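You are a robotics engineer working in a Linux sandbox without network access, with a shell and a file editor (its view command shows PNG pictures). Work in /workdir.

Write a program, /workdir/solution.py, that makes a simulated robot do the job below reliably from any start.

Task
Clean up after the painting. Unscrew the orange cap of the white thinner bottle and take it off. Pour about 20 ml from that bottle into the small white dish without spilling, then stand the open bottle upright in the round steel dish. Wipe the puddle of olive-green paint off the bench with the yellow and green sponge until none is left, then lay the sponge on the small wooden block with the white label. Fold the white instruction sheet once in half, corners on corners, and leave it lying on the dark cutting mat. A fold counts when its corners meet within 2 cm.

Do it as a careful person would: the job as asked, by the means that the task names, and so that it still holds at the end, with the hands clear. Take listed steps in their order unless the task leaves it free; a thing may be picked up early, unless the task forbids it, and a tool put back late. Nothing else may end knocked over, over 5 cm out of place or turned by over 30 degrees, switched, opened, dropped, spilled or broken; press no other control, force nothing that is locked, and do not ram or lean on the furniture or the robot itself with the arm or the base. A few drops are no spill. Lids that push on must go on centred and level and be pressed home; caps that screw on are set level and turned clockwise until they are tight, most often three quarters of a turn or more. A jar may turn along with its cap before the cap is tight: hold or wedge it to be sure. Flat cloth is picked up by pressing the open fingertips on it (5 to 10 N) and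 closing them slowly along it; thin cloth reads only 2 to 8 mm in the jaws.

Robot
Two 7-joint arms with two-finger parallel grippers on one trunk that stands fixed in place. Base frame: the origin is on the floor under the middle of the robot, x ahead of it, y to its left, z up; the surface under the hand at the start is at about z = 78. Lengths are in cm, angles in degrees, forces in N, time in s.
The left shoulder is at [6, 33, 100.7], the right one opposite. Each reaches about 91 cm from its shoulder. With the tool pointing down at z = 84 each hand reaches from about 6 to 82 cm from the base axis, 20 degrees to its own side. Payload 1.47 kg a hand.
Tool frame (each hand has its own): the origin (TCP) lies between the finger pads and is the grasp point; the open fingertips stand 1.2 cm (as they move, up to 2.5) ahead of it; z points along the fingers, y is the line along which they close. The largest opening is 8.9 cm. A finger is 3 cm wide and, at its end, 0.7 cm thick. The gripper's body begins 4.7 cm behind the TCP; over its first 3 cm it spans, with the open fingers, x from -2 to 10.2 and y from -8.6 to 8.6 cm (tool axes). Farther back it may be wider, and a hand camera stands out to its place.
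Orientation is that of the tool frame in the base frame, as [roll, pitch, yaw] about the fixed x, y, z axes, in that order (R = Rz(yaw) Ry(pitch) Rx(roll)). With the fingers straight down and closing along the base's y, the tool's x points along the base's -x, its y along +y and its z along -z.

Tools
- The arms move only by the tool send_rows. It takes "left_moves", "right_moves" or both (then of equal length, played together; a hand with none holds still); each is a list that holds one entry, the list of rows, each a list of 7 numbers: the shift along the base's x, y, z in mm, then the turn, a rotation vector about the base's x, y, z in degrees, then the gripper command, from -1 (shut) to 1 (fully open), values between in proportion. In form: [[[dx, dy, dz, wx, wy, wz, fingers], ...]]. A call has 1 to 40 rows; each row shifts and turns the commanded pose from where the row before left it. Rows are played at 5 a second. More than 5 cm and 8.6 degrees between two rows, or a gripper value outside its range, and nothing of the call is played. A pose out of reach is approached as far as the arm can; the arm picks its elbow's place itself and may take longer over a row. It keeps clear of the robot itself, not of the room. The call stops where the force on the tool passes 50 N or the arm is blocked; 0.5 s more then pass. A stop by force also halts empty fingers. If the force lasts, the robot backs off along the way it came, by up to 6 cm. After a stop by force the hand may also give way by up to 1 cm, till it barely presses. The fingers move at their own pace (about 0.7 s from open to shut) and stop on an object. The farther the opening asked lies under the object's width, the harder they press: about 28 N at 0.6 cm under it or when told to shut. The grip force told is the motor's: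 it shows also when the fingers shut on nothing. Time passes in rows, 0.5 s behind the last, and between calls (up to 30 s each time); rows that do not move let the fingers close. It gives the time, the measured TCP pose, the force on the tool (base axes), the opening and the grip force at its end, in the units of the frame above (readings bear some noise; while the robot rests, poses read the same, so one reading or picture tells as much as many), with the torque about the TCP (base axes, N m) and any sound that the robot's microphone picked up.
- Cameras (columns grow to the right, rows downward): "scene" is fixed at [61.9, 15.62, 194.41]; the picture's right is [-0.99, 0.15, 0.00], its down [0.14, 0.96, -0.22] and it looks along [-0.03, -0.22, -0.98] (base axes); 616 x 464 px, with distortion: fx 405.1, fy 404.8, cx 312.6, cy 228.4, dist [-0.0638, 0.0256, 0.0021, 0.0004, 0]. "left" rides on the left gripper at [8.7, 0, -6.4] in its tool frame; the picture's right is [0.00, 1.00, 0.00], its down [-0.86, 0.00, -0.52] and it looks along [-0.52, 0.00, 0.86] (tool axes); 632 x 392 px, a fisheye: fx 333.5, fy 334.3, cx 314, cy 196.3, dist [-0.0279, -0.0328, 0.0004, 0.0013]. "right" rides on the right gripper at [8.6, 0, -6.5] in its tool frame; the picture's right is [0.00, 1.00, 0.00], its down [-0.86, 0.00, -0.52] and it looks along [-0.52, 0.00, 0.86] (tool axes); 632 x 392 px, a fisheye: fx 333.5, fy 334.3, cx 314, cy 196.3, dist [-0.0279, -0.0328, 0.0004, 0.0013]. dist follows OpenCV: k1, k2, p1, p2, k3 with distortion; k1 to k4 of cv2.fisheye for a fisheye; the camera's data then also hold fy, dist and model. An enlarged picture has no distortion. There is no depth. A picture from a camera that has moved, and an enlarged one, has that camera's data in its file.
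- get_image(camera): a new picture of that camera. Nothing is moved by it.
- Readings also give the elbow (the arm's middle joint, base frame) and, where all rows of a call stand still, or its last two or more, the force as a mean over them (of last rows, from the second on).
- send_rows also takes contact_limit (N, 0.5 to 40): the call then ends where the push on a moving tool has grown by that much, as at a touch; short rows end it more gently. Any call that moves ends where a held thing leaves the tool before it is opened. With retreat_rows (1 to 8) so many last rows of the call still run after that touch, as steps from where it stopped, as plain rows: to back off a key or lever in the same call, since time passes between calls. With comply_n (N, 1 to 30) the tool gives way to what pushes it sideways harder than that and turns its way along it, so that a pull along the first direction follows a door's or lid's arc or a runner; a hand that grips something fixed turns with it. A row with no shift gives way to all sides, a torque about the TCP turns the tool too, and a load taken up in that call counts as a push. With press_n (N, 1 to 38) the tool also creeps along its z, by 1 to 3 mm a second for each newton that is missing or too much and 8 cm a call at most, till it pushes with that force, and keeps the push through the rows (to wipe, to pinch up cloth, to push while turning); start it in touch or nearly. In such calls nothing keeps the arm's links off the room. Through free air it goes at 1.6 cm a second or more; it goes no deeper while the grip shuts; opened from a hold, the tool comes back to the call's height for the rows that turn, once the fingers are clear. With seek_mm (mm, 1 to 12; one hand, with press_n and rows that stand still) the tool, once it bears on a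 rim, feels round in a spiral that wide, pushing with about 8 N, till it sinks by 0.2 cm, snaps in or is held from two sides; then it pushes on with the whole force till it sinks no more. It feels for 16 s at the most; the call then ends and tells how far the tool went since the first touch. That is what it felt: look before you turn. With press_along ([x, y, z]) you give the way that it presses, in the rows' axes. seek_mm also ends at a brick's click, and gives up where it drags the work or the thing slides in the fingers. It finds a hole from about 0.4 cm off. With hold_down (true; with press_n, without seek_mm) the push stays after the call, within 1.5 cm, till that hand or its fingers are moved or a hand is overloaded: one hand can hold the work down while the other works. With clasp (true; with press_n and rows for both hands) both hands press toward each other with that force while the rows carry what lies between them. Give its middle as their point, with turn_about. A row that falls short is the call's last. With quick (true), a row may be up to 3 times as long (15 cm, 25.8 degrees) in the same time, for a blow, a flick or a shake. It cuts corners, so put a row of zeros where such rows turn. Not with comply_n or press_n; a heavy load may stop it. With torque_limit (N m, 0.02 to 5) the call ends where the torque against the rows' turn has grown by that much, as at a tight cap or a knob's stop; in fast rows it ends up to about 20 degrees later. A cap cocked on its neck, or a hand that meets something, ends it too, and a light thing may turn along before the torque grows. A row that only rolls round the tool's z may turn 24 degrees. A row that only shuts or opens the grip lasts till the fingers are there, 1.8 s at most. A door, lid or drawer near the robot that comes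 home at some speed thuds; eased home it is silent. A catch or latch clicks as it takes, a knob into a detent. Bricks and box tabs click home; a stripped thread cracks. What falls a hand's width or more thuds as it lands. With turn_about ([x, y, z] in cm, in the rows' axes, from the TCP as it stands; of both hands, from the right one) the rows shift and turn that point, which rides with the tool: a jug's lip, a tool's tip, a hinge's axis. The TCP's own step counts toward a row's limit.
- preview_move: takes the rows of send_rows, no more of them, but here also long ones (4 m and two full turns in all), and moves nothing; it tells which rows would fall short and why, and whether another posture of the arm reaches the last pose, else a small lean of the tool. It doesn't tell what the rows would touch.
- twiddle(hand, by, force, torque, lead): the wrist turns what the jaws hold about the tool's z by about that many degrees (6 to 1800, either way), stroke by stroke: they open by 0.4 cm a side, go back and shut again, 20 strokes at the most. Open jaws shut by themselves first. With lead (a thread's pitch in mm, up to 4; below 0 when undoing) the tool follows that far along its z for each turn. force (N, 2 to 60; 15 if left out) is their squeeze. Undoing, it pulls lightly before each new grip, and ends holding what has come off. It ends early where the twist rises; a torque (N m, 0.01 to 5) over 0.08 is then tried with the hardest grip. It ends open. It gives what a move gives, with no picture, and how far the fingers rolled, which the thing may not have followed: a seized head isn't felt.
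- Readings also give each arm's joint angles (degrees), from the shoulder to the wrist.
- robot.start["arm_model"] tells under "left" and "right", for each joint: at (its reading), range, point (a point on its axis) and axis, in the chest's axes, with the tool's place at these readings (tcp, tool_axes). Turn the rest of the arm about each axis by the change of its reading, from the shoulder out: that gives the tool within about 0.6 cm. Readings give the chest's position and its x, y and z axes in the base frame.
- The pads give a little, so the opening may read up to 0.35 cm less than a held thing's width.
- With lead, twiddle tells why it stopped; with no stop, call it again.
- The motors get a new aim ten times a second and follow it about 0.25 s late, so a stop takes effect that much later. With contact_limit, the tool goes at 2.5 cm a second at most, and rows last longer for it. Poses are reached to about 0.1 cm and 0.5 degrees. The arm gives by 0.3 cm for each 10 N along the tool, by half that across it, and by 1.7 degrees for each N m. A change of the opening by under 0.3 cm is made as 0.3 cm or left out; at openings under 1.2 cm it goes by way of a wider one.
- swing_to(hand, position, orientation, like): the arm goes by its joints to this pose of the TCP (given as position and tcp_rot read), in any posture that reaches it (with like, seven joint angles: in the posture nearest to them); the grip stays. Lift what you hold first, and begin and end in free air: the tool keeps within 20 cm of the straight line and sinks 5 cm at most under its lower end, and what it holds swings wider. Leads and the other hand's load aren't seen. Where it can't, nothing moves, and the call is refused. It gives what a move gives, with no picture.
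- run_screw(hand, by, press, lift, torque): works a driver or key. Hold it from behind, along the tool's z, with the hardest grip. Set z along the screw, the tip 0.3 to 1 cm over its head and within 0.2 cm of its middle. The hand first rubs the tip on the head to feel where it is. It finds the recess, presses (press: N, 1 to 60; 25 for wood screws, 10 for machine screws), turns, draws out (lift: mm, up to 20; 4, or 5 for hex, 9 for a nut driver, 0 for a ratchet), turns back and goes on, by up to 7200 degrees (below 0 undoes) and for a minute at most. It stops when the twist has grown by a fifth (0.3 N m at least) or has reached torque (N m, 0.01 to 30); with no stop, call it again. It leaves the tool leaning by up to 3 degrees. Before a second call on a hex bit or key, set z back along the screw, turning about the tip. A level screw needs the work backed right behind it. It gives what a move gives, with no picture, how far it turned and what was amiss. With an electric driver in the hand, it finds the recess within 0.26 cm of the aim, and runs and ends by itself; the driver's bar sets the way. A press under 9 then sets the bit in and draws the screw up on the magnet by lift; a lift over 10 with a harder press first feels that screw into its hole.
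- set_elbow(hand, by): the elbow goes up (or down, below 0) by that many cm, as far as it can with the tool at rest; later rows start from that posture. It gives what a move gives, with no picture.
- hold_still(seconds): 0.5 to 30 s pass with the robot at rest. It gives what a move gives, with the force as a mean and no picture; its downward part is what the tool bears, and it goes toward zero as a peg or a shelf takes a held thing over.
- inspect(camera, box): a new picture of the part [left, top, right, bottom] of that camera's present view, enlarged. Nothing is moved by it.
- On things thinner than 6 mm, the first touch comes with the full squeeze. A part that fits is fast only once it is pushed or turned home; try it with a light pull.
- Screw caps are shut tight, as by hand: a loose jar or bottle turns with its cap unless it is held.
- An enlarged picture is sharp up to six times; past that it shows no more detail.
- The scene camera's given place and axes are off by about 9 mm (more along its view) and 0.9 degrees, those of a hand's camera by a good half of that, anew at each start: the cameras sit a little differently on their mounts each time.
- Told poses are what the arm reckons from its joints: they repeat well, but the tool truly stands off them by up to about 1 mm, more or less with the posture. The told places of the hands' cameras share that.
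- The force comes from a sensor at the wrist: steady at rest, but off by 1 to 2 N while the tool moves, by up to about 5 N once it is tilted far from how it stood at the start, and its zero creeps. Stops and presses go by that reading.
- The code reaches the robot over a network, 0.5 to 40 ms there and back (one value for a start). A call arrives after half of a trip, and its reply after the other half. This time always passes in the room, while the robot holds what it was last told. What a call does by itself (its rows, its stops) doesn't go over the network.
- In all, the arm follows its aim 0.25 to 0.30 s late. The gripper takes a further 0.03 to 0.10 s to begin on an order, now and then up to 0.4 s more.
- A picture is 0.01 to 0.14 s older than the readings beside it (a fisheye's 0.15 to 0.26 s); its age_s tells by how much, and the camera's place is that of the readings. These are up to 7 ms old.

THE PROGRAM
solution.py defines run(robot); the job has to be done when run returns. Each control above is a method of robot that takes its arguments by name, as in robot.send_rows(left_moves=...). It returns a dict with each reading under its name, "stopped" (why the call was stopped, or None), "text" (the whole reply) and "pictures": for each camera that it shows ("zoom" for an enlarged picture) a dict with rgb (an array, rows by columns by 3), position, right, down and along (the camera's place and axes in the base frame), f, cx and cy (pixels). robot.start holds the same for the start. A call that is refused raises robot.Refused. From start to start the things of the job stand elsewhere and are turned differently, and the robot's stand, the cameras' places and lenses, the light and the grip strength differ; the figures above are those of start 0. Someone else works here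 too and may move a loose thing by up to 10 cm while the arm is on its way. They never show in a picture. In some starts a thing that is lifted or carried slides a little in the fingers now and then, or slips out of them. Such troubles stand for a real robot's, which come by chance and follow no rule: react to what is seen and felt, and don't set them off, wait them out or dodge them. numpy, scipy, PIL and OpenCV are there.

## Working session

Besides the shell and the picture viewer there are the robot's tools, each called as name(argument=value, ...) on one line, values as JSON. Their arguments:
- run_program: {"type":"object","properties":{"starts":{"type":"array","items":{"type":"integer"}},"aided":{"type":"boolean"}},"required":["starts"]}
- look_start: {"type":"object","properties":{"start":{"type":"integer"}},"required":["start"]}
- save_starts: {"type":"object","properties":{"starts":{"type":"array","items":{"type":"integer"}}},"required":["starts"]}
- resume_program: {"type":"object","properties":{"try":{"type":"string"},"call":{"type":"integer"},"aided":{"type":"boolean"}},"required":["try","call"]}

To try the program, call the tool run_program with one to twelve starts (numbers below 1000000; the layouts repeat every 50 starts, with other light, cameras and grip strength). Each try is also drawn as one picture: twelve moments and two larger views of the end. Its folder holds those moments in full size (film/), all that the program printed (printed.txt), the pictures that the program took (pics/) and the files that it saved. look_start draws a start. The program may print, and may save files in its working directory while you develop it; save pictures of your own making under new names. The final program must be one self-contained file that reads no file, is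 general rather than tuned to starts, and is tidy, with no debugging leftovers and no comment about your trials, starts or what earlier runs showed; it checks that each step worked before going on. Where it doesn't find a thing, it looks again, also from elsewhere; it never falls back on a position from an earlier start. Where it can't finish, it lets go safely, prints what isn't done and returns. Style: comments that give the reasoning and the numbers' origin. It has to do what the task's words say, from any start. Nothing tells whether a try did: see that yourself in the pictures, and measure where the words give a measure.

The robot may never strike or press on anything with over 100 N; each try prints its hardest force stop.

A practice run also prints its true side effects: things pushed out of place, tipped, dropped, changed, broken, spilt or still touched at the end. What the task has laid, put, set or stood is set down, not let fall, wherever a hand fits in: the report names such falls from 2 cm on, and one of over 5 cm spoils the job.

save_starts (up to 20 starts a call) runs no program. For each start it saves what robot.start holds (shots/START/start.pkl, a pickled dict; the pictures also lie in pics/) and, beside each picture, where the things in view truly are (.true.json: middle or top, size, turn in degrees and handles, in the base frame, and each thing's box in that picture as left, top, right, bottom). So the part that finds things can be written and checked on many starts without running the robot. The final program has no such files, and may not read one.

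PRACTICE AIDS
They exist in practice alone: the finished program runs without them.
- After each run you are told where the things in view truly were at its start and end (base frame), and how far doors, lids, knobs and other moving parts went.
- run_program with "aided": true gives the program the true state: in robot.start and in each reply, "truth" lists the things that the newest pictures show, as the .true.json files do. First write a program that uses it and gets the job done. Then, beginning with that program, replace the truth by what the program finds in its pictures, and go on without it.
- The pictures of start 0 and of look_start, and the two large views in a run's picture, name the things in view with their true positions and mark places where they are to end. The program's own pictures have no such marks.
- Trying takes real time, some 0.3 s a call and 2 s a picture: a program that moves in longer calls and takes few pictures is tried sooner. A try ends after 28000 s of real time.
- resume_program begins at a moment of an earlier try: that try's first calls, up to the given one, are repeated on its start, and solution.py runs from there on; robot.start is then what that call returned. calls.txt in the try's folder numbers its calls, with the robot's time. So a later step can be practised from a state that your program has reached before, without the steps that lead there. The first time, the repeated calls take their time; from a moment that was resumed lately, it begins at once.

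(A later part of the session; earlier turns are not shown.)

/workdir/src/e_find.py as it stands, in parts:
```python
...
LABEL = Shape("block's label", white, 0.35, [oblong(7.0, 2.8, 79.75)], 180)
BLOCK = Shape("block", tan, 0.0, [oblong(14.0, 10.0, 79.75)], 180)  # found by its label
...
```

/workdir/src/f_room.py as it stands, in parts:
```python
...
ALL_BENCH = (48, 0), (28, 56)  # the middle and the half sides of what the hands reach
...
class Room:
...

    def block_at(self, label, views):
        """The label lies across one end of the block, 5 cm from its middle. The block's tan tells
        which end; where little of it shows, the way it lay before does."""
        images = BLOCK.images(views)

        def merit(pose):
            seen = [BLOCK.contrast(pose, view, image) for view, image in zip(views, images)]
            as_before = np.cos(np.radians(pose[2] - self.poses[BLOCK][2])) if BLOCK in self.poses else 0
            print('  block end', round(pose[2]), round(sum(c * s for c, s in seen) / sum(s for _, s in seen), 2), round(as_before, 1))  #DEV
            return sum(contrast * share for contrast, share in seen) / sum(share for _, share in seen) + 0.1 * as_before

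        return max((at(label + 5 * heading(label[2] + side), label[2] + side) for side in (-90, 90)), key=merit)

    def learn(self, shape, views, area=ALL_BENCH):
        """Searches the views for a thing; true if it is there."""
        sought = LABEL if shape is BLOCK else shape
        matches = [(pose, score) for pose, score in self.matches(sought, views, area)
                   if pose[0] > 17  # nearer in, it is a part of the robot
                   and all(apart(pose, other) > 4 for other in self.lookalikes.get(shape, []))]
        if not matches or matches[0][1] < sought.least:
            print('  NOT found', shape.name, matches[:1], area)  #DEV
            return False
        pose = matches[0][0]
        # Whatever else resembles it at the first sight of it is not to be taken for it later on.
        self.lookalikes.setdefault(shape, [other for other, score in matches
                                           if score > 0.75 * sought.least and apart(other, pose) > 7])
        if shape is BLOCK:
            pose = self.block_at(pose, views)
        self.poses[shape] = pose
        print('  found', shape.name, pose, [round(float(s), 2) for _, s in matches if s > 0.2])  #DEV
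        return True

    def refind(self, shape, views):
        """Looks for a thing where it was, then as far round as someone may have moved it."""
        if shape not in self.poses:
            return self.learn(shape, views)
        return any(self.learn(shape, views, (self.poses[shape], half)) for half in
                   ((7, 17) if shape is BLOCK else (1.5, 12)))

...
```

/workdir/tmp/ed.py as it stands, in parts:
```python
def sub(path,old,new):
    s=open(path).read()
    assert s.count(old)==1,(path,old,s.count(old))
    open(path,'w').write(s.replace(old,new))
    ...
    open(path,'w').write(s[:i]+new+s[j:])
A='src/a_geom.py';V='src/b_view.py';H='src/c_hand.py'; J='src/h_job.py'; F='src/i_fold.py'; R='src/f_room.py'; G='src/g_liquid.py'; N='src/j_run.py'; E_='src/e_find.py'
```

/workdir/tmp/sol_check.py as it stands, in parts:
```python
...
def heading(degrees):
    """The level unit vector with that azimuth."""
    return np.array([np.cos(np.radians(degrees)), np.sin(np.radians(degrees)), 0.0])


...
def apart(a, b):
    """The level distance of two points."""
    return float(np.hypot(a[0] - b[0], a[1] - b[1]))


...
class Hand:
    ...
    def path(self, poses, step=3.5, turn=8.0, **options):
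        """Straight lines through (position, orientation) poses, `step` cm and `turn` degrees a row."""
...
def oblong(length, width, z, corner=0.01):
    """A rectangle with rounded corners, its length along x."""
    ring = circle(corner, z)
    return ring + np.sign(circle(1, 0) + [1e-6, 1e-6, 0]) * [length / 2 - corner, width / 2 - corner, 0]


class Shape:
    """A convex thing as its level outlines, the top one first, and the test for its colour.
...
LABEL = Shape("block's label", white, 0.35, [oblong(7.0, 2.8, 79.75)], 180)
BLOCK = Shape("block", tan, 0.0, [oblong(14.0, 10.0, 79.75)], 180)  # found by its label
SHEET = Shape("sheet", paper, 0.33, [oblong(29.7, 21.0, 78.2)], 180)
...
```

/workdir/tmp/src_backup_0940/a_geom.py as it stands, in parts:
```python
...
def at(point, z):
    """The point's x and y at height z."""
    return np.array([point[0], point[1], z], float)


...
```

```bash
cd /workdir; grep -v -E "^  (tilt|mouth|dab|STOP .*as much as|block end|end |printed|swing)" runs/045_start8022/log.txt | head -60; grep -H settled runs/045*/log.txt
```

```text
  calib 1177 924 0.085 [-0.69  0.29  0.04  0.33 -0.07  0.07  0.6   0.53  0.9   0.52 -0.02 -0.47]
  found cap [ 28.72 -31.63   0.  ] [0.85]
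  found white dish [ 32.43 -22.79   0.  ] [0.64, 0.26, 0.23]
  found steel dish [46.75 43.34  0.  ] [0.56]
  found sponge [ 31.86  30.84 126.92] [0.73]
  found block [ 39.7  -38.28 -94.06] [0.66, 0.35, 0.23, 0.22]
  found sheet [65.68  2.56  4.  ] [0.53, 0.27, 0.2]
DONE the whole job 25.3
  found cap [ 28.57 -31.72   0.  ] [0.98]
  hold right 4.32 28.5
  set down True 0.01999999999999602
  found cap [ 31.53 -14.56   0.  ] [0.95]
  hold left 2.56 27.6
  hold right 4.36 28.0
  twiddle  3.88 [ 0.2  0.7 -0.6] [-0.2 -0.1 -1. ]
  twiddle it has come off its thread and is still held 2.56 [ 0.   0.6 -0.1] [-0.1  0.3 -1.1]
  hold left 2.56 27.5
DONE opening the bottle, and so pouring and standing it in the steel dish 133.1
  set down True 0.030000000000001137
DONE laying the cap aside 147.6
  NOT found white dish [(array([ 29.76, -27.75,   0.  ]), np.float64(0.10042976588010788))] (array([ 32.43, -22.79,   0.  ]), 1.5)
  found white dish [ 31.16 -28.44   0.  ] [0.67, 0.31, 0.29]
  found white dish [ 31.   -28.51   0.  ] [0.83]
  settled 19.69323392227685
DONE pouring 20 ml into the white dish 203.7
  hold left 2.08 28.1
  found steel dish [46.61 43.37  0.  ] [0.88]
  set down True -0.04000000000000625
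DONE standing the bottle in the steel dish 239.4
DONE clearing the hands 243.9
  found white dish [ 31.15 -28.62   0.  ] [0.58]
  found sponge [ 31.84  30.87 127.34] [0.66]
  found block [ 39.74 -38.34 -93.75] [0.6, 0.24]
  found sponge [ 31.82  30.79 127.35] [0.93]
  hold left 4.56 8.1
  set down True 0.030000000000001137
  found sponge [ 35.43  20.75 150.03] [0.92]
  hold right 4.52 8.2
  paint 0 70.727 316.1
  plan 0 [array([37.57,  6.51]), array([38.82,  2.26]), array([37.82, 10.26])]
  paint 1 0.168 376.2
  plan 120 [array([40.32,  6.26])]
  paint 2 0.0 403.7
DONE wiping up the paint 403.7
  found block [ 39.57 -38.31 -94.2 ] [0.83, 0.34, 0.27]
  set down True 0.009999999999990905
  lying [(array([ 39.56, -38.31,  85.93]), np.float64(0.9041693210601807))] [ 39.57 -38.31 -94.2 ]
DONE laying the sponge on the block 427.8
DONE clearing the hands 429.3
  found sheet [65.81  2.51  3.81] [0.66, 0.37, 0.3]
  plan 0 2.5 0 46
  sides 0.39 10.4 -10.35
  press [-2.   0.1  5.6] [ 32.5   33.4  114.22]
  covered 0.39697844 0.18601507
  sides 0.37 10.5 -10.25
  press [-1.  -0.3  4.6] [ 30.69  27.31 116.4 ]
  mismatch 6.322720125240266e-14
DONE folding the sheet 568.5
DONE clearing the hands 570.0
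The job is done.
runs/045_start2020/log.txt:  settled 19.96293134672765
runs/045_start3031/log.txt:  settled 21.044732209945924
runs/045_start8002/log.txt:  settled 19.96293134672765
runs/045_start8004/log.txt:  settled 21.589792951879552
runs/045_start8006/log.txt:  settled 19.96293134672765
runs/045_start8013/log.txt:  settled 21.044732209945924
runs/045_start8018/log.txt:  settled 20.232120071032256
runs/045_start8022/log.txt:  settled 19.69323392227685
runs/045_start8024/log.txt:  settled 18.88848011019192
runs/045_start8025/log.txt:  settled 20.50214883223725
runs/045_start8029/log.txt:  settled 19.4241031029285
runs/045_start8034/log.txt:  settled 20.232120071032256
```

```bash
cd /workdir; cat tmp/ed.py; python - <<'EOF'
import sys; sys.path.insert(0,'tmp')
from ed import *
p='src/f_room.py'
s=open(p).read()
old=s[s.index("    def block_at(self, label, views):"):s.index("    def refind(self, shape, views):")]
new='''    def block_at(self, label, views):
        """The block's pose and contrast. The label lies across one end of it, 5 cm from its middle.
        The block's tan tells which end; where little of it shows, the way it lay before does."""
        images, ends = BLOCK.images(views), []
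        for side in -90, 90:
            pose = at(label + 5 * heading(label[2] + side), label[2] + side)
            contrasts, shares = np.transpose([BLOCK.contrast(pose, *pair) for pair in zip(views, images)])
            contrast = contrasts @ shares / (shares.sum() + 1e-6)
            as_before = np.cos(np.radians(pose[2] - self.poses[BLOCK][2])) if BLOCK in self.poses else 0
            print('  block end', round(pose[2]), round(contrast, 2), round(as_before, 1))  #DEV
            ends.append((contrast + 0.1 * as_before, pose, contrast))
        return max(ends, key=lambda end: end[0])[1:]

    def learn(self, shape, views, area=ALL_BENCH):
        """Searches the views for a thing; true if it is there."""
        sought = LABEL if shape is BLOCK else shape
        matches = [(pose, score) for pose, score in self.matches(sought, views, area)
                   if pose[0] > 17  # nearer in, it is a part of the robot
                   and all(apart(pose, other) > 4 for other in self.lookalikes.get(shape, []))
                   and (shape is not BLOCK or self.block_at(pose, views)[1] > BLOCK.least)]
        if not matches or matches[0][1] < sought.least:
            print('  NOT found', shape.name, matches[:1], area)  #DEV
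            return False
        pose = matches[0][0]
        # Whatever else resembles it at the first sight of it is not to be taken for it later on.
        self.lookalikes.setdefault(shape, [other for other, score in matches
                                           if score > 0.75 * sought.least and apart(other, pose) > 7])
        self.poses[shape] = self.block_at(pose, views)[0] if shape is BLOCK else pose
        print('  found', shape.name, self.poses[shape], [round(float(s), 2) for _, s in matches if s > 0.2])  #DEV
        return True

'''
open(p,'w').write(s.replace(old,new))
EOF
grep -h "block end" runs/04[35]*/log.txt runs/04[01]*/log.txt 2>/dev/null | awk 'NR%2==1{a=$4} NR%2==0{b=$4; m=(a>b)?a:b; print m}' | sort -n | head -20 | tr '\n' ' '
```

```text
def sub(path,old,new):
    s=open(path).read()
    assert s.count(old)==1,(path,old,s.count(old))
    open(path,'w').write(s.replace(old,new))
def between(path,a,b,new):
    s=open(path).read(); i=s.index(a); j=s.index(b,i) if b else len(s)
    open(path,'w').write(s[:i]+new+s[j:])
A='src/a_geom.py';V='src/b_view.py';H='src/c_hand.py'; J='src/h_job.py'; F='src/i_fold.py'; R='src/f_room.py'; G='src/g_liquid.py'; N='src/j_run.py'; E_='src/e_find.py'
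0.02 0.03 0.03 0.04 0.18 0.19 0.2 0.2 0.2 0.2 0.2 0.21 0.21 0.22 0.22 0.22 0.22 0.22 0.22 0.23 
```

```bash
cd /workdir; ls runs | sed 's/_start.*//' | sort | uniq -c | tail -n 15; ls shots | wc -l; cat tmp/lv.py; cat devmain.py; cat src/j_run.py src/head.txt
```

```text
      8 031
      4 032
      4 033
      4 034
      8 035
      5 036
     12 037
      1 038
      1 039
     12 040
      4 041
      4 042
     12 043
      1 044
     12 045
40
import sys,json,glob,re,os; sys.path.insert(0,'/workdir')
from dev import *
from i_fold import *
def load(run):
    d=f'/workdir/runs/{run}'
    m=np.array(re.search(r'calib.*\[(.*)\]',open(d+'/log.txt').read()).group(1).split(),float); M={'left':m[:6],'right':m[6:]}
    P={}
    for f in sorted(glob.glob(d+'/pics/*.json')):
        n=os.path.basename(f)[:-5]
        if 'true' in n or 'scene' in n: continue
        p=json.load(open(f)); p['rgb']=cv2.imread(f[:-5]+'.png')[:,:,::-1]; P[n]=p
    tone={s:tone_of([View(P[n]) for n in P if n.endswith(s) and int(n[:3])<20]) for s in M}
    def view(n,side=None):
        s=side or n[4:]; return View(P[n],M[s],tone[s])
    return P,view
import sys,os,re,pickle,traceback,contextlib
sys.path.insert(0,'/workdir')
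from dev import *
from i_fold import *
def run(robot,plan):
    start=int(re.search(r'start(\d+)',os.getcwd()).group(1)); t0=time.time(); j=Job(robot); last=''
    with open('log.txt','w',buffering=1) as f, contextlib.redirect_stdout(f):
        try:
            for name in ['survey']+plan.get(start,plan.get(None)).split():
                if name=='fold': Fold(j).run()
                elif name=='fold2':
                    import i_fold; i_fold.ARC=((6,0,3.8),(8.5,0,5.7),(11.3,0,7.3),(14,0,8)); Fold(j).run()
                elif name=='expb':
                    import expb; x=expb.F(j); x.start=start; x.run()
                else: getattr(j,name)()
                last=f"{name} sim {j.left.state['time_s']} real {round(time.time()-t0)}"; print(last)
        except Exception as e:
            traceback.print_exc(file=f); last+=' FAILED '+repr(e)
    pickle.dump(j.log,open('log.pkl','wb')); pickle.dump(j.left.state['trace'],open('trace.pkl','wb')); print(last)
def whole(robot):
    import j_run, inject
    inject.install(int(re.search(r'start(\d+)',os.getcwd()).group(1)))
    t0=time.time()
    with open('log.txt','w',buffering=1) as f, contextlib.redirect_stdout(f):
        try: j_run.run(robot)
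        except Exception as e: traceback.print_exc(file=f); print('CRASH',repr(e))
    j=j_run.run.job; pickle.dump(j.log,open('log.pkl','wb')); pickle.dump(j.left.state['trace'],open('trace.pkl','wb'))
    print(open('log.txt').read().splitlines()[-1],'real',round(time.time()-t0))
from i_fold import *


# --------------------------------------------------------------- the whole job

def run(robot):
    job = Job(robot)
    run.job = job  #DEV
    undone = []

    def attempt(what, step, *arguments):
        """Does one step; true if it worked."""
        try:
            step(*arguments)
            print('DONE', what, job.left.state['time_s'])  #DEV
            return True
        except (Trouble, robot.Refused) as trouble:
            import traceback; print('FAIL', what, repr(trouble), traceback.format_exc().split('File ')[-2][:150].replace('\n', ' '))  #DEV
            undone.append(f"{what} ({trouble})")
            return False

    if not attempt("the whole job", job.survey):
        print("Not done:", undone[0])
        return
    if attempt("opening the bottle, and so pouring and standing it in the steel dish", job.despite_slips, job.uncap, CAP):
        attempt("laying the cap aside", job.free_left_hand)
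        attempt("pouring 20 ml into the white dish", job.pour)
        attempt("standing the bottle in the steel dish", job.stand_bottle)
    attempt("clearing the hands", job.clear_hands)
    if job.cap_fell:
        attempt("picking up the fallen cap", job.despite_slips, job.put_cap_aside, LOOSE_CAP)
    attempt("wiping up the paint", job.despite_slips, job.wipe, SPONGE)
    attempt("laying the sponge on the block", job.despite_slips, job.lay_sponge, SPONGE)
    attempt("clearing the hands", job.clear_hands)
    attempt("folding the sheet", Fold(job).run)
    attempt("clearing the hands", job.clear_hands)
    print("Not done: " + "; ".join(undone) if undone else "The job is done.")
"""Cleans up after the painting: opens the thinner bottle, pours 20 ml, stands the bottle in the
steel dish, wipes up the paint, lays the sponge on the block and folds the instruction sheet.

Lengths are in cm and angles in degrees, in the robot's base frame. All places come from the two
hand cameras. Each thing is looked at again just before a hand goes to it, since it may have been moved.
"""
```

```bash
cd /workdir; python - <<'EOF'
import sys; sys.path.insert(0,'tmp')
from ed import *
sub(E_,'BLOCK = Shape("block", tan, 0.0, [oblong(14.0, 10.0, 79.75)], 180)  # found by its label',
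 'BLOCK = Shape("block", tan, 0.08, [oblong(14.0, 10.0, 79.75)], 180)  # faint on the bench, so found by its label')
EOF
cat src/a_geom.py src/b_view.py src/c_hand.py src/d_calib.py
```

```text
import time
from contextlib import suppress
from functools import cached_property
from itertools import product

import cv2
import numpy as np
from scipy import ndimage
from scipy.optimize import least_squares, minimize
from scipy.spatial.transform import Rotation

X, Y, Z = np.eye(3)


class Trouble(Exception):
    """A step can't be finished; the text says why."""


class Slipped(Trouble):
    """A carried thing has left the fingers."""


# ------------------------------------------------------------------ geometry

def heading(degrees):
    """The level unit vector with that azimuth."""
    return np.array([np.cos(np.radians(degrees)), np.sin(np.radians(degrees)), 0.0])


def azimuth(vector):
    return float(np.degrees(np.arctan2(vector[1], vector[0])))


def wrap(degrees, period=360):
    return (degrees + period / 2) % period - period / 2


def at(point, z):
    """The point's x and y at height z."""
    return np.array([point[0], point[1], z], float)


def apart(a, b):
    """The level distance of two points."""
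    return float(np.hypot(a[0] - b[0], a[1] - b[1]))


def ramp(value, low, high):
    """0 at `low`, 1 at `high`, and level beyond them."""
    return np.clip((value - low) / (high - low), 0, 1)


def matrix(turn):
    """The matrix of a rotation vector in degrees."""
    return Rotation.from_rotvec(np.radians(turn)).as_matrix()


def turn_of(rot):
    return np.degrees(Rotation.from_matrix(rot).as_rotvec())


def pointing(camera, lean=0.0, toward=None):
    """The tool pointing down with its camera on the side of azimuth `camera`, then leant so
    that the fingers point `lean` degrees off the vertical toward an azimuth (the camera's)."""
    tilt = np.cross(heading(camera if toward is None else toward), Z) * lean
    return matrix(tilt) @ matrix(Z * camera) @ np.diag([1.0, -1.0, -1.0])


def tilt_and_camera(rot):
    """Undoes `pointing`: the lean as a rotation vector, and the camera's azimuth."""
    axis = np.cross(-Z, rot[:, 2])
    size = np.linalg.norm(axis)
    tilt = axis / max(size, 1e-9) * np.degrees(np.arctan2(size, -rot[2, 2]))
    return tilt, azimuth(matrix(-tilt) @ rot[:, 0])


def tip_ahead(width):
    """How far the fingertips stand ahead of the TCP: they swing forward as they close."""
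    return float(np.interp(width, [0, 5, 7, 7.7, 8.36, 8.9], [2.6, 2.35, 1.95, 1.75, 1.52, 1.3]))


def vantage(target, distance, rot):
    """The pose from which a hand's camera sees the target at that distance, 23 degrees off the
    fingers' line: a little above the picture's middle, where the fingers don't hide it."""
    sight = rot @ np.array([-np.sin(np.radians(23)), 0, np.cos(np.radians(23))])
    return target - sight * distance - rot @ np.array([8.7, 0, -6.4]), rot
from a_geom import *


# ------------------------------------------------------------------- cameras

# The bench's wood as log(red/green), log(blue/green) and log(green), for a camera with no cast.
WOOD = np.array([0.33, -0.41, 4.5])


class View:
    """A picture with its camera. `mount` corrects the camera's told place: a shift (cm) and a
    turn (degrees), both in the camera's own axes. `tone` is how that camera shows the bench."""

    def __init__(self, picture, mount=np.zeros(6), tone=WOOD):
        self.picture, self.tone = picture, tone
        self.rgb = np.ascontiguousarray(picture["rgb"], np.uint8)
        told = np.array([picture["right"], picture["down"], picture["along"]], float).T
        self.position = np.array(picture["position"], float) + told @ mount[:3]
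        self.axes = told @ matrix(mount[3:])
        self.f = picture["f"]
        self.scale = np.array([picture["f"], picture.get("fy", picture["f"])])
        self.middle = np.array([picture["cx"], picture["cy"]])
        self.fisheye = picture["dist"] if picture.get("model") == "fisheye" else None

    def bend(self, angle):
        k = self.fisheye
        return angle * (1 + k[0] * angle ** 2 + k[1] * angle ** 4 + k[2] * angle ** 6 + k[3] * angle ** 8)

    def project(self, points):
        """Pixels of base-frame points; far outside the picture where the lens doesn't see them."""
        local = (np.asarray(points, float) - self.position) @ self.axes
        off = np.hypot(local[..., 0], local[..., 1]) + 1e-9
        angle = np.arctan2(off, local[..., 2])
        seen = angle < 1.1
        angle = np.minimum(angle, 1.1)
        radius = np.where(seen, np.tan(angle) if self.fisheye is None else self.bend(angle), 9.0)
        return local[..., :2] * (radius / off)[..., None] * self.scale + self.middle

    def rays(self, pixels):
        flat = (np.asarray(pixels, float) - self.middle) / self.scale
        radius = np.hypot(flat[..., 0], flat[..., 1]) + 1e-9
        if self.fisheye is None:
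            angle = np.arctan(radius)
        else:
            table = np.linspace(0, 1.25, 500)
            angle = np.interp(radius, self.bend(table), table)
        local = np.concatenate([flat * (np.sin(angle) / radius)[..., None], np.cos(angle)[..., None]], -1)
        return local @ self.axes.T

    def on_level(self, pixels, z):
        """Where the pixels' rays meet the level z."""
        rays = self.rays(pixels)
        return self.position + rays * ((z - self.position[2]) / rays[..., 2])[..., None]

    def sample(self, image, points):
        """The image's values at a two-dimensional array of base-frame points."""
        pixels = self.project(points).astype(np.float32)
        return cv2.remap(image, pixels[..., 0], pixels[..., 1], cv2.INTER_LINEAR)

    def colours(self, points):  #DEV
        return self.sample(self.rgb, points)  #DEV

    @cached_property
    def usable(self):
        """1 where the picture shows the room, 0 in the lens's black corners and on the fingers."""
        dark = (cv2.blur(self.rgb, (5, 5)).max(-1) < 45).astype(np.uint8)
        if self.fisheye is None:
            return np.ones(dark.shape, np.float32)
        _, labels = cv2.connectedComponents(cv2.morphologyEx(dark, cv2.MORPH_OPEN, np.ones((7, 7))))
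        rim = np.unique(np.r_[labels[-1], labels[:, 0], labels[:, -1]])
        return 1 - cv2.dilate(np.isin(labels, rim[rim > 0]).astype(np.float32), np.ones((7, 7)))

    @cached_property
    def logs(self):
        red, green, blue = np.moveaxis(np.log(cv2.GaussianBlur(self.rgb.astype(np.float32), (0, 0), 0.8) + 4), -1, 0)
        return np.dstack([red - green, blue - green, green])

    @cached_property
    def tints(self):
        """Redness, warmth and light, free of the camera's cast and gain. Shade and glare move a
        colour along the line from wood to grey; redness is measured across that line."""
        red, blue, light = np.moveaxis((self.logs - self.tone + WOOD).astype(np.float32), -1, 0)
        return red + 0.55 * blue, red - blue, light - WOOD[2].astype(np.float32)
import sys  #DEV
from a_geom import *
from b_view import *


# --------------------------------------------------------------------- hands

OPEN = 8.9
AT_REST = [-15, -30, -12, 126, -6, 84, -25]  # a parked arm's joints, with the elbow over the line to the wrist
NEAREST = [20.0, -np.inf, -np.inf]  # the bench begins here, and closer in the arms can't fold enough
CLEAR = 98.0  # at this height the fingers pass 4 cm over the bottle, the tallest thing on the bench


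class Hand:
    """One arm with its gripper and camera. Both hands share `state`, the newest readings."""

    def __init__(self, robot, state, side):
        self.robot, self.state, self.side = robot, state, side
        self.sign = 1 if side == "left" else -1
        self.shoulder = np.array([6.0, 33.0 * self.sign, 100.7])
        self.opening = OPEN
        self.carrying = False
        self.held_width = 0.0
        self.mount, self.tone = np.zeros(6), WOOD
        self.first_sight = View(state["pictures"][side]), self.pos, self.rot

    def call(self, name, **arguments):
        reply = getattr(self.robot, name)(**arguments)
        self.state.update(reply)
        self.state.setdefault('trace', []).append((name, self.side, self.state['time_s'], self.pos, self.rot, self.reading('joint angles'), self.reading('elbow'), (self.width, float(self.reading('gripper_force'))), self.reading('force'), reply.get('stopped'), sys._getframe(1).f_code.co_name))  #DEV
        if self.carrying and ("left the" in (reply.get("stopped") or "") or not self.presses(self.held_width, 0.9)):
            self.carrying = False
            print('  SLIP', self.side, reply["stopped"], self.pos, self.state["time_s"], self.width, self.reading("gripper_force"))  #DEV
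            raise Slipped(f"it slipped out of the {self.side} hand")
        return reply

    def reading(self, name):
        return np.array(self.state[f"{self.side}_{name}"], float)

    @property
    def pos(self):
        return self.reading("position")

    @property
    def rot(self):
        return Rotation.from_euler("xyz", self.reading("tcp_rot"), degrees=True).as_matrix()

    @property
    def width(self):
        return float(self.reading("gripper_width"))

    @property
    def loaded(self):
        """Whether the jaws press on anything at all, be it at another width than they took it."""
        return self.width > 1 and self.reading("gripper_force") >= 1.5

    def outward(self, point):
        """The azimuth from the shoulder to the point."""
        return azimuth(np.asarray(point) - self.shoulder)

    def reaches(self, point):
        """Pointing down, the tool gets 71 cm from its shoulder, and the robot keeps it 14 cm from the
        other one, with the camera standing out by 10 cm; the rest is margin."""
        return apart(point, self.shoulder) <= 67 and apart(point, self.shoulder * [1, -1, 1]) >= 25

    def moves(self, rows):
        """Rows of six numbers as send_rows takes them, with the jaws' command added."""
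        jaw = float(np.clip(2 * self.opening / OPEN - 1, -1, 1))
        return {f"{self.side}_moves": [[[*map(float, row), jaw] for row in rows]]}

    def send(self, rows, **options):
        """Plays rows of six numbers; returns why they were stopped, or None."""
        for first in range(0, len(rows), 40):
            stopped = self.call("send_rows", **self.moves(rows[first:first + 40]), **options)["stopped"]
            if stopped:
                print('  STOP', self.side, stopped[15:110])  #DEV
                return stopped
        return None

    def path(self, poses, step=3.5, turn=8.0, **options):
        """Straight lines through (position, orientation) poses, `step` cm and `turn` degrees a row."""
        pos, rot, rows = self.pos, self.rot, []
        for next_pos, next_rot in poses:
            shift, swing = next_pos - pos, turn_of(next_rot @ rot.T)
            count = int(max(np.linalg.norm(shift) / step, np.linalg.norm(swing) / turn)) + 1
            rows += [[*(10 * shift / count), *(swing / count)]] * count
            pos, rot = next_pos, next_rot
        return self.send(rows, **options)

    def move(self, pos, rot=None, **options):
        return self.path([(pos, self.rot if rot is None else rot)], **options)

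    def shift(self, by, **options):
        return self.move(self.pos + by, **options)

    def travel(self, pos, rot, step=3.5, turn=8.0):
        """A straight move that turns the way round that the last joint allows: its stop lies
        where the camera faces the arm's own shoulder, so the camera never passes that side."""
        start = self.pos
        (tilt0, camera0), (tilt1, camera1) = tilt_and_camera(self.rot), tilt_and_camera(rot)
        by_joint = self.outward(start) + self.sign * self.reading("joint angles")[6]
        camera0 = by_joint + wrap(camera0 - by_joint)
        camera1 = self.outward(pos) + wrap(camera1 - self.outward(pos))
        count = int(max(np.linalg.norm(pos - start) / step,
                        np.hypot(camera1 - camera0, np.linalg.norm(tilt1 - tilt0)) / turn) * 1.03) + 1
        poses = [(start + (pos - start) * part,
                  matrix(tilt0 + (tilt1 - tilt0) * part) @ pointing(camera0 + (camera1 - camera0) * part))
                 for part in np.linspace(0, 1, count + 1)[1:]]
        self.path(poses, step=step, turn=turn)
        self.arrive(pos, rot)

    def arrive(self, pos, rot):
        """Checks that a pose in free air was reached, and makes up a shortfall once."""
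        for last in (False, True):
            if np.linalg.norm(self.pos - pos) < 0.5 and np.linalg.norm(turn_of(rot @ self.rot.T)) < 2:
                return
            print('  SHORT', self.side, self.pos - pos, turn_of(rot @ self.rot.T), self.reading("joint angles"))  #DEV
            if last:
                raise Trouble(f"the {self.side} hand can't get to {np.round(pos)}")
            self.move(pos, rot, step=2.0)

    def rise(self, z, **options):
        if self.pos[2] < z - 0.5:
            self.move(at(self.pos, z), **options)

    def grip(self, opening, rows=1, **options):
        """Drives the jaws to that opening and returns the one they came to."""
        self.opening = opening
        self.send([np.zeros(6)] * rows, **options)
        return self.width

    def presses(self, width, slack):
        """Whether the jaws press on something of about that width. The force drops for a moment
        when a thing only slides in them, so a low reading counts only if it stays low."""
        for _ in range(2):
            if abs(self.width - width) < slack and self.reading("gripper_force") < 1.5:
                print('  DIP', self.side, self.width, self.reading("gripper_force"), self.state["time_s"])  #DEV
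                self.state.update(self.robot.hold_still(seconds=0.5))
        return abs(self.width - width) < slack and self.reading("gripper_force") >= 1.5

    def hold(self, opening, width):
        """Closes on a thing of that width; true if the jaws then have it."""
        self.held_width = self.grip(opening)
        self.carrying = self.presses(width, 0.5)
        print('  hold', self.side, self.width, self.reading("gripper_force"))  #DEV
        return self.carrying

    def release(self, opening):
        self.carrying = False
        self.grip(opening)

    def touch(self, depth, limit=3.0):
        """Sinks by up to `depth`; true if it met something."""
        return "force" in (self.shift(-Z * depth, step=0.4, contact_limit=limit) or "")

    def picture(self, name, **arguments):
        # A picture is up to 0.26 s old: without a pause it shows the arm still settling.
        time.sleep(0.4)
        pictures = self.call(name, camera=self.side, **arguments)["pictures"]
        return View(pictures.get("zoom") or pictures[self.side], self.mount, self.tone)

    def look(self):
        return self.picture("get_image")

    def zoom(self, point, radius):
        """An enlarged picture of what lies within `radius` cm of a point."""
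        first, first_pos, first_rot = self.first_sight
        point = first_pos + first_rot @ self.rot.T @ (point - self.pos)
        height, width = first.rgb.shape[:2]
        half = min(np.arctan(radius / np.linalg.norm(point - first.position)) * first.f, height / 2)
        u, v = np.clip(first.project(point), half, [width - half, height - half])
        return self.picture("inspect", box=[int(u - half), int(v - half), int(u + half), int(v + half)])

    def park(self):
        """Out to its own side, clear of the other arm's work and high above the bench. With every
        move the posture drifts, toward a low elbow or a joint's stop, so it is also set back here."""
        self.rise(CLEAR)
        home = np.array([34.0, 50.0 * self.sign, 108.0])
        if self.reading("joint angles")[5] > 0:
            self.travel(home, pointing(0))
        else:  # the wrist has gone over to its other side, from where no straight move gets there
            print('  UNFLIP', self.side, self.reading("joint angles"))  #DEV
            self.rise(home[2])
        if np.abs(self.reading("joint angles") - AT_REST).max() > 10:
            q0 = self.reading("joint angles")  #DEV
            with suppress(self.robot.Refused):
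                self.call("swing_to", hand=self.side, position=home.tolist(), orientation=[180, 0, 0], like=AT_REST)
            print('  swing', self.side, q0.round(), self.reading("joint angles").round())  #DEV


def shift_both(left, right, by):
    """Both hands go the same way together, half a cm a row."""
    count = min(int(np.linalg.norm(by) / 0.5) + 1, 40)
    rows = [np.r_[10 * by / count, 0, 0, 0]] * count
    left.call("send_rows", **left.moves(rows), **right.moves(rows))
from a_geom import *
from b_view import *

BENCH = 78.0


class Plan:
    """A picture redrawn as a map of the level z, `cell` cm a pixel; rows go along x, columns along y."""

    def __init__(self, view, middle, half, z, cell):
        half = np.broadcast_to(half, 2)
        self.origin, self.cell, self.z = np.asarray(middle[:2]) - half, cell, z
        rows, columns = np.mgrid[:int(2 * half[0] / cell), :int(2 * half[1] / cell)]
        self.points = self.place(rows, columns)
        self.pixels = view.project(self.points).astype(np.float32)
        self.rgb = self.draw(view.rgb)
        self.seen = self.draw(view.usable) > 0.99

    def draw(self, image):
        return cv2.remap(image, self.pixels[..., 0], self.pixels[..., 1], cv2.INTER_LINEAR)

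    def place(self, row, column):
        return np.stack(np.broadcast_arrays(self.origin[0] + row * self.cell,
                                            self.origin[1] + column * self.cell, self.z), -1)


def texture(plan):
    """The fine pattern of a map, free of shading."""
    grey = np.log(plan.rgb.astype(np.float32).sum(-1) + 30)
    return np.clip(cv2.GaussianBlur(grey, (0, 0), 1.0) - cv2.GaussianBlur(grey, (0, 0), 5), -0.08, 0.08)


def peak(score):
    """The row and column of an array's maximum, to a fraction of a pixel; None on its border."""
    row, column = np.unravel_index(np.argmax(score), score.shape)
    if not (0 < row < score.shape[0] - 1 and 0 < column < score.shape[1] - 1):
        return None
    lines = score[row - 1:row + 2, column], score[row, column - 1:column + 2]
    return np.array([row, column]) + [(a - c) / (2 * (a - 2 * b + c) - 1e-9) for a, b, c in lines]


def shared_marks(first, second, patch=14, search=22):
    """Pairs of places at which two maps show the same mark on the bench."""
    (a, pattern_a, bare_a), (b, pattern_b, bare_b) = first, second
    both = cv2.erode((bare_a & bare_b).astype(np.uint8), np.ones((2 * patch + 1,) * 2), borderValue=0)
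    reach = patch + search
    both[:reach], both[-reach:], both[:, :reach], both[:, -reach:] = 0, 0, 0, 0
    corners = cv2.goodFeaturesToTrack(pattern_a, 120, 0.001, 12, mask=both, blockSize=15)
    for column, row in [] if corners is None else corners[:, 0].astype(int):
        score = cv2.matchTemplate(pattern_b[row - reach:row + reach + 1, column - reach:column + reach + 1],
                                  pattern_a[row - patch:row + patch + 1, column - patch:column + patch + 1],
                                  cv2.TM_CCOEFF_NORMED)
        best = peak(score)
        if best is None or score.max() < 0.6:
            continue
        # Wood grain matches itself all along its run: only a peak that stands alone is a mark.
        rows, columns = np.indices(score.shape)
        if score[np.hypot(rows - best[0], columns - best[1]) > 5].max() < score.max() - 0.06:
            yield a.place(row, column), b.place(row + best[0] - search, column + best[1] - search)


def calibrate(shots):
    """Finds how the two hand cameras truly sit on their mounts. `shots` are (side, view) with the
    hands turned different ways; with the right mounts, all put a mark at the same place."""
    maps = []
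    for _, view in shots:
        plan = Plan(view, (50, 0), (32, 64), BENCH, 0.125)
        red, green, blue = np.moveaxis(cv2.blur(plan.rgb, (9, 9)).astype(float), -1, 0)
        near = np.linalg.norm(plan.points - view.position, axis=-1) < 62
        maps.append((plan, texture(plan), plan.seen & near & (red + green > 2.5 * blue)))
    groups = []
    for i in range(len(shots)):
        for j in range(i):
            pairs = np.array(list(shared_marks(maps[i], maps[j])))
            if len(pairs):
                groups.append([(shots[k][0], shots[k][1], shots[k][1].project(pairs[:, n]))
                               for n, k in enumerate((i, j))])

    def misses(mounts):
        mount = {"left": mounts[:6], "right": mounts[6:]}
        places = [[View(view.picture, mount[side]).on_level(pixels, BENCH) for side, view, pixels in group]
                  for group in groups]
        return np.concatenate([(a - b)[:, :2] for a, b in places])

    mounts = np.zeros(12)
    if not groups:
        raise Trouble("the cameras see no marks on the bench")
    # The mounts are off by about half a cm and half a degree: a weak pull toward zero.
    for scale in (0.6, 0.25, 0.08):
        mounts = least_squares(lambda m: np.r_[misses(m).ravel(), 0.1 * m], mounts,
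                               loss="cauchy", f_scale=scale).x
    miss = np.linalg.norm(misses(mounts), axis=1)  #DEV
    print('  calib', len(miss), (miss < 0.2).sum(), np.median(miss).round(3), mounts)  #DEV
    return {"left": mounts[:6], "right": mounts[6:]}
```

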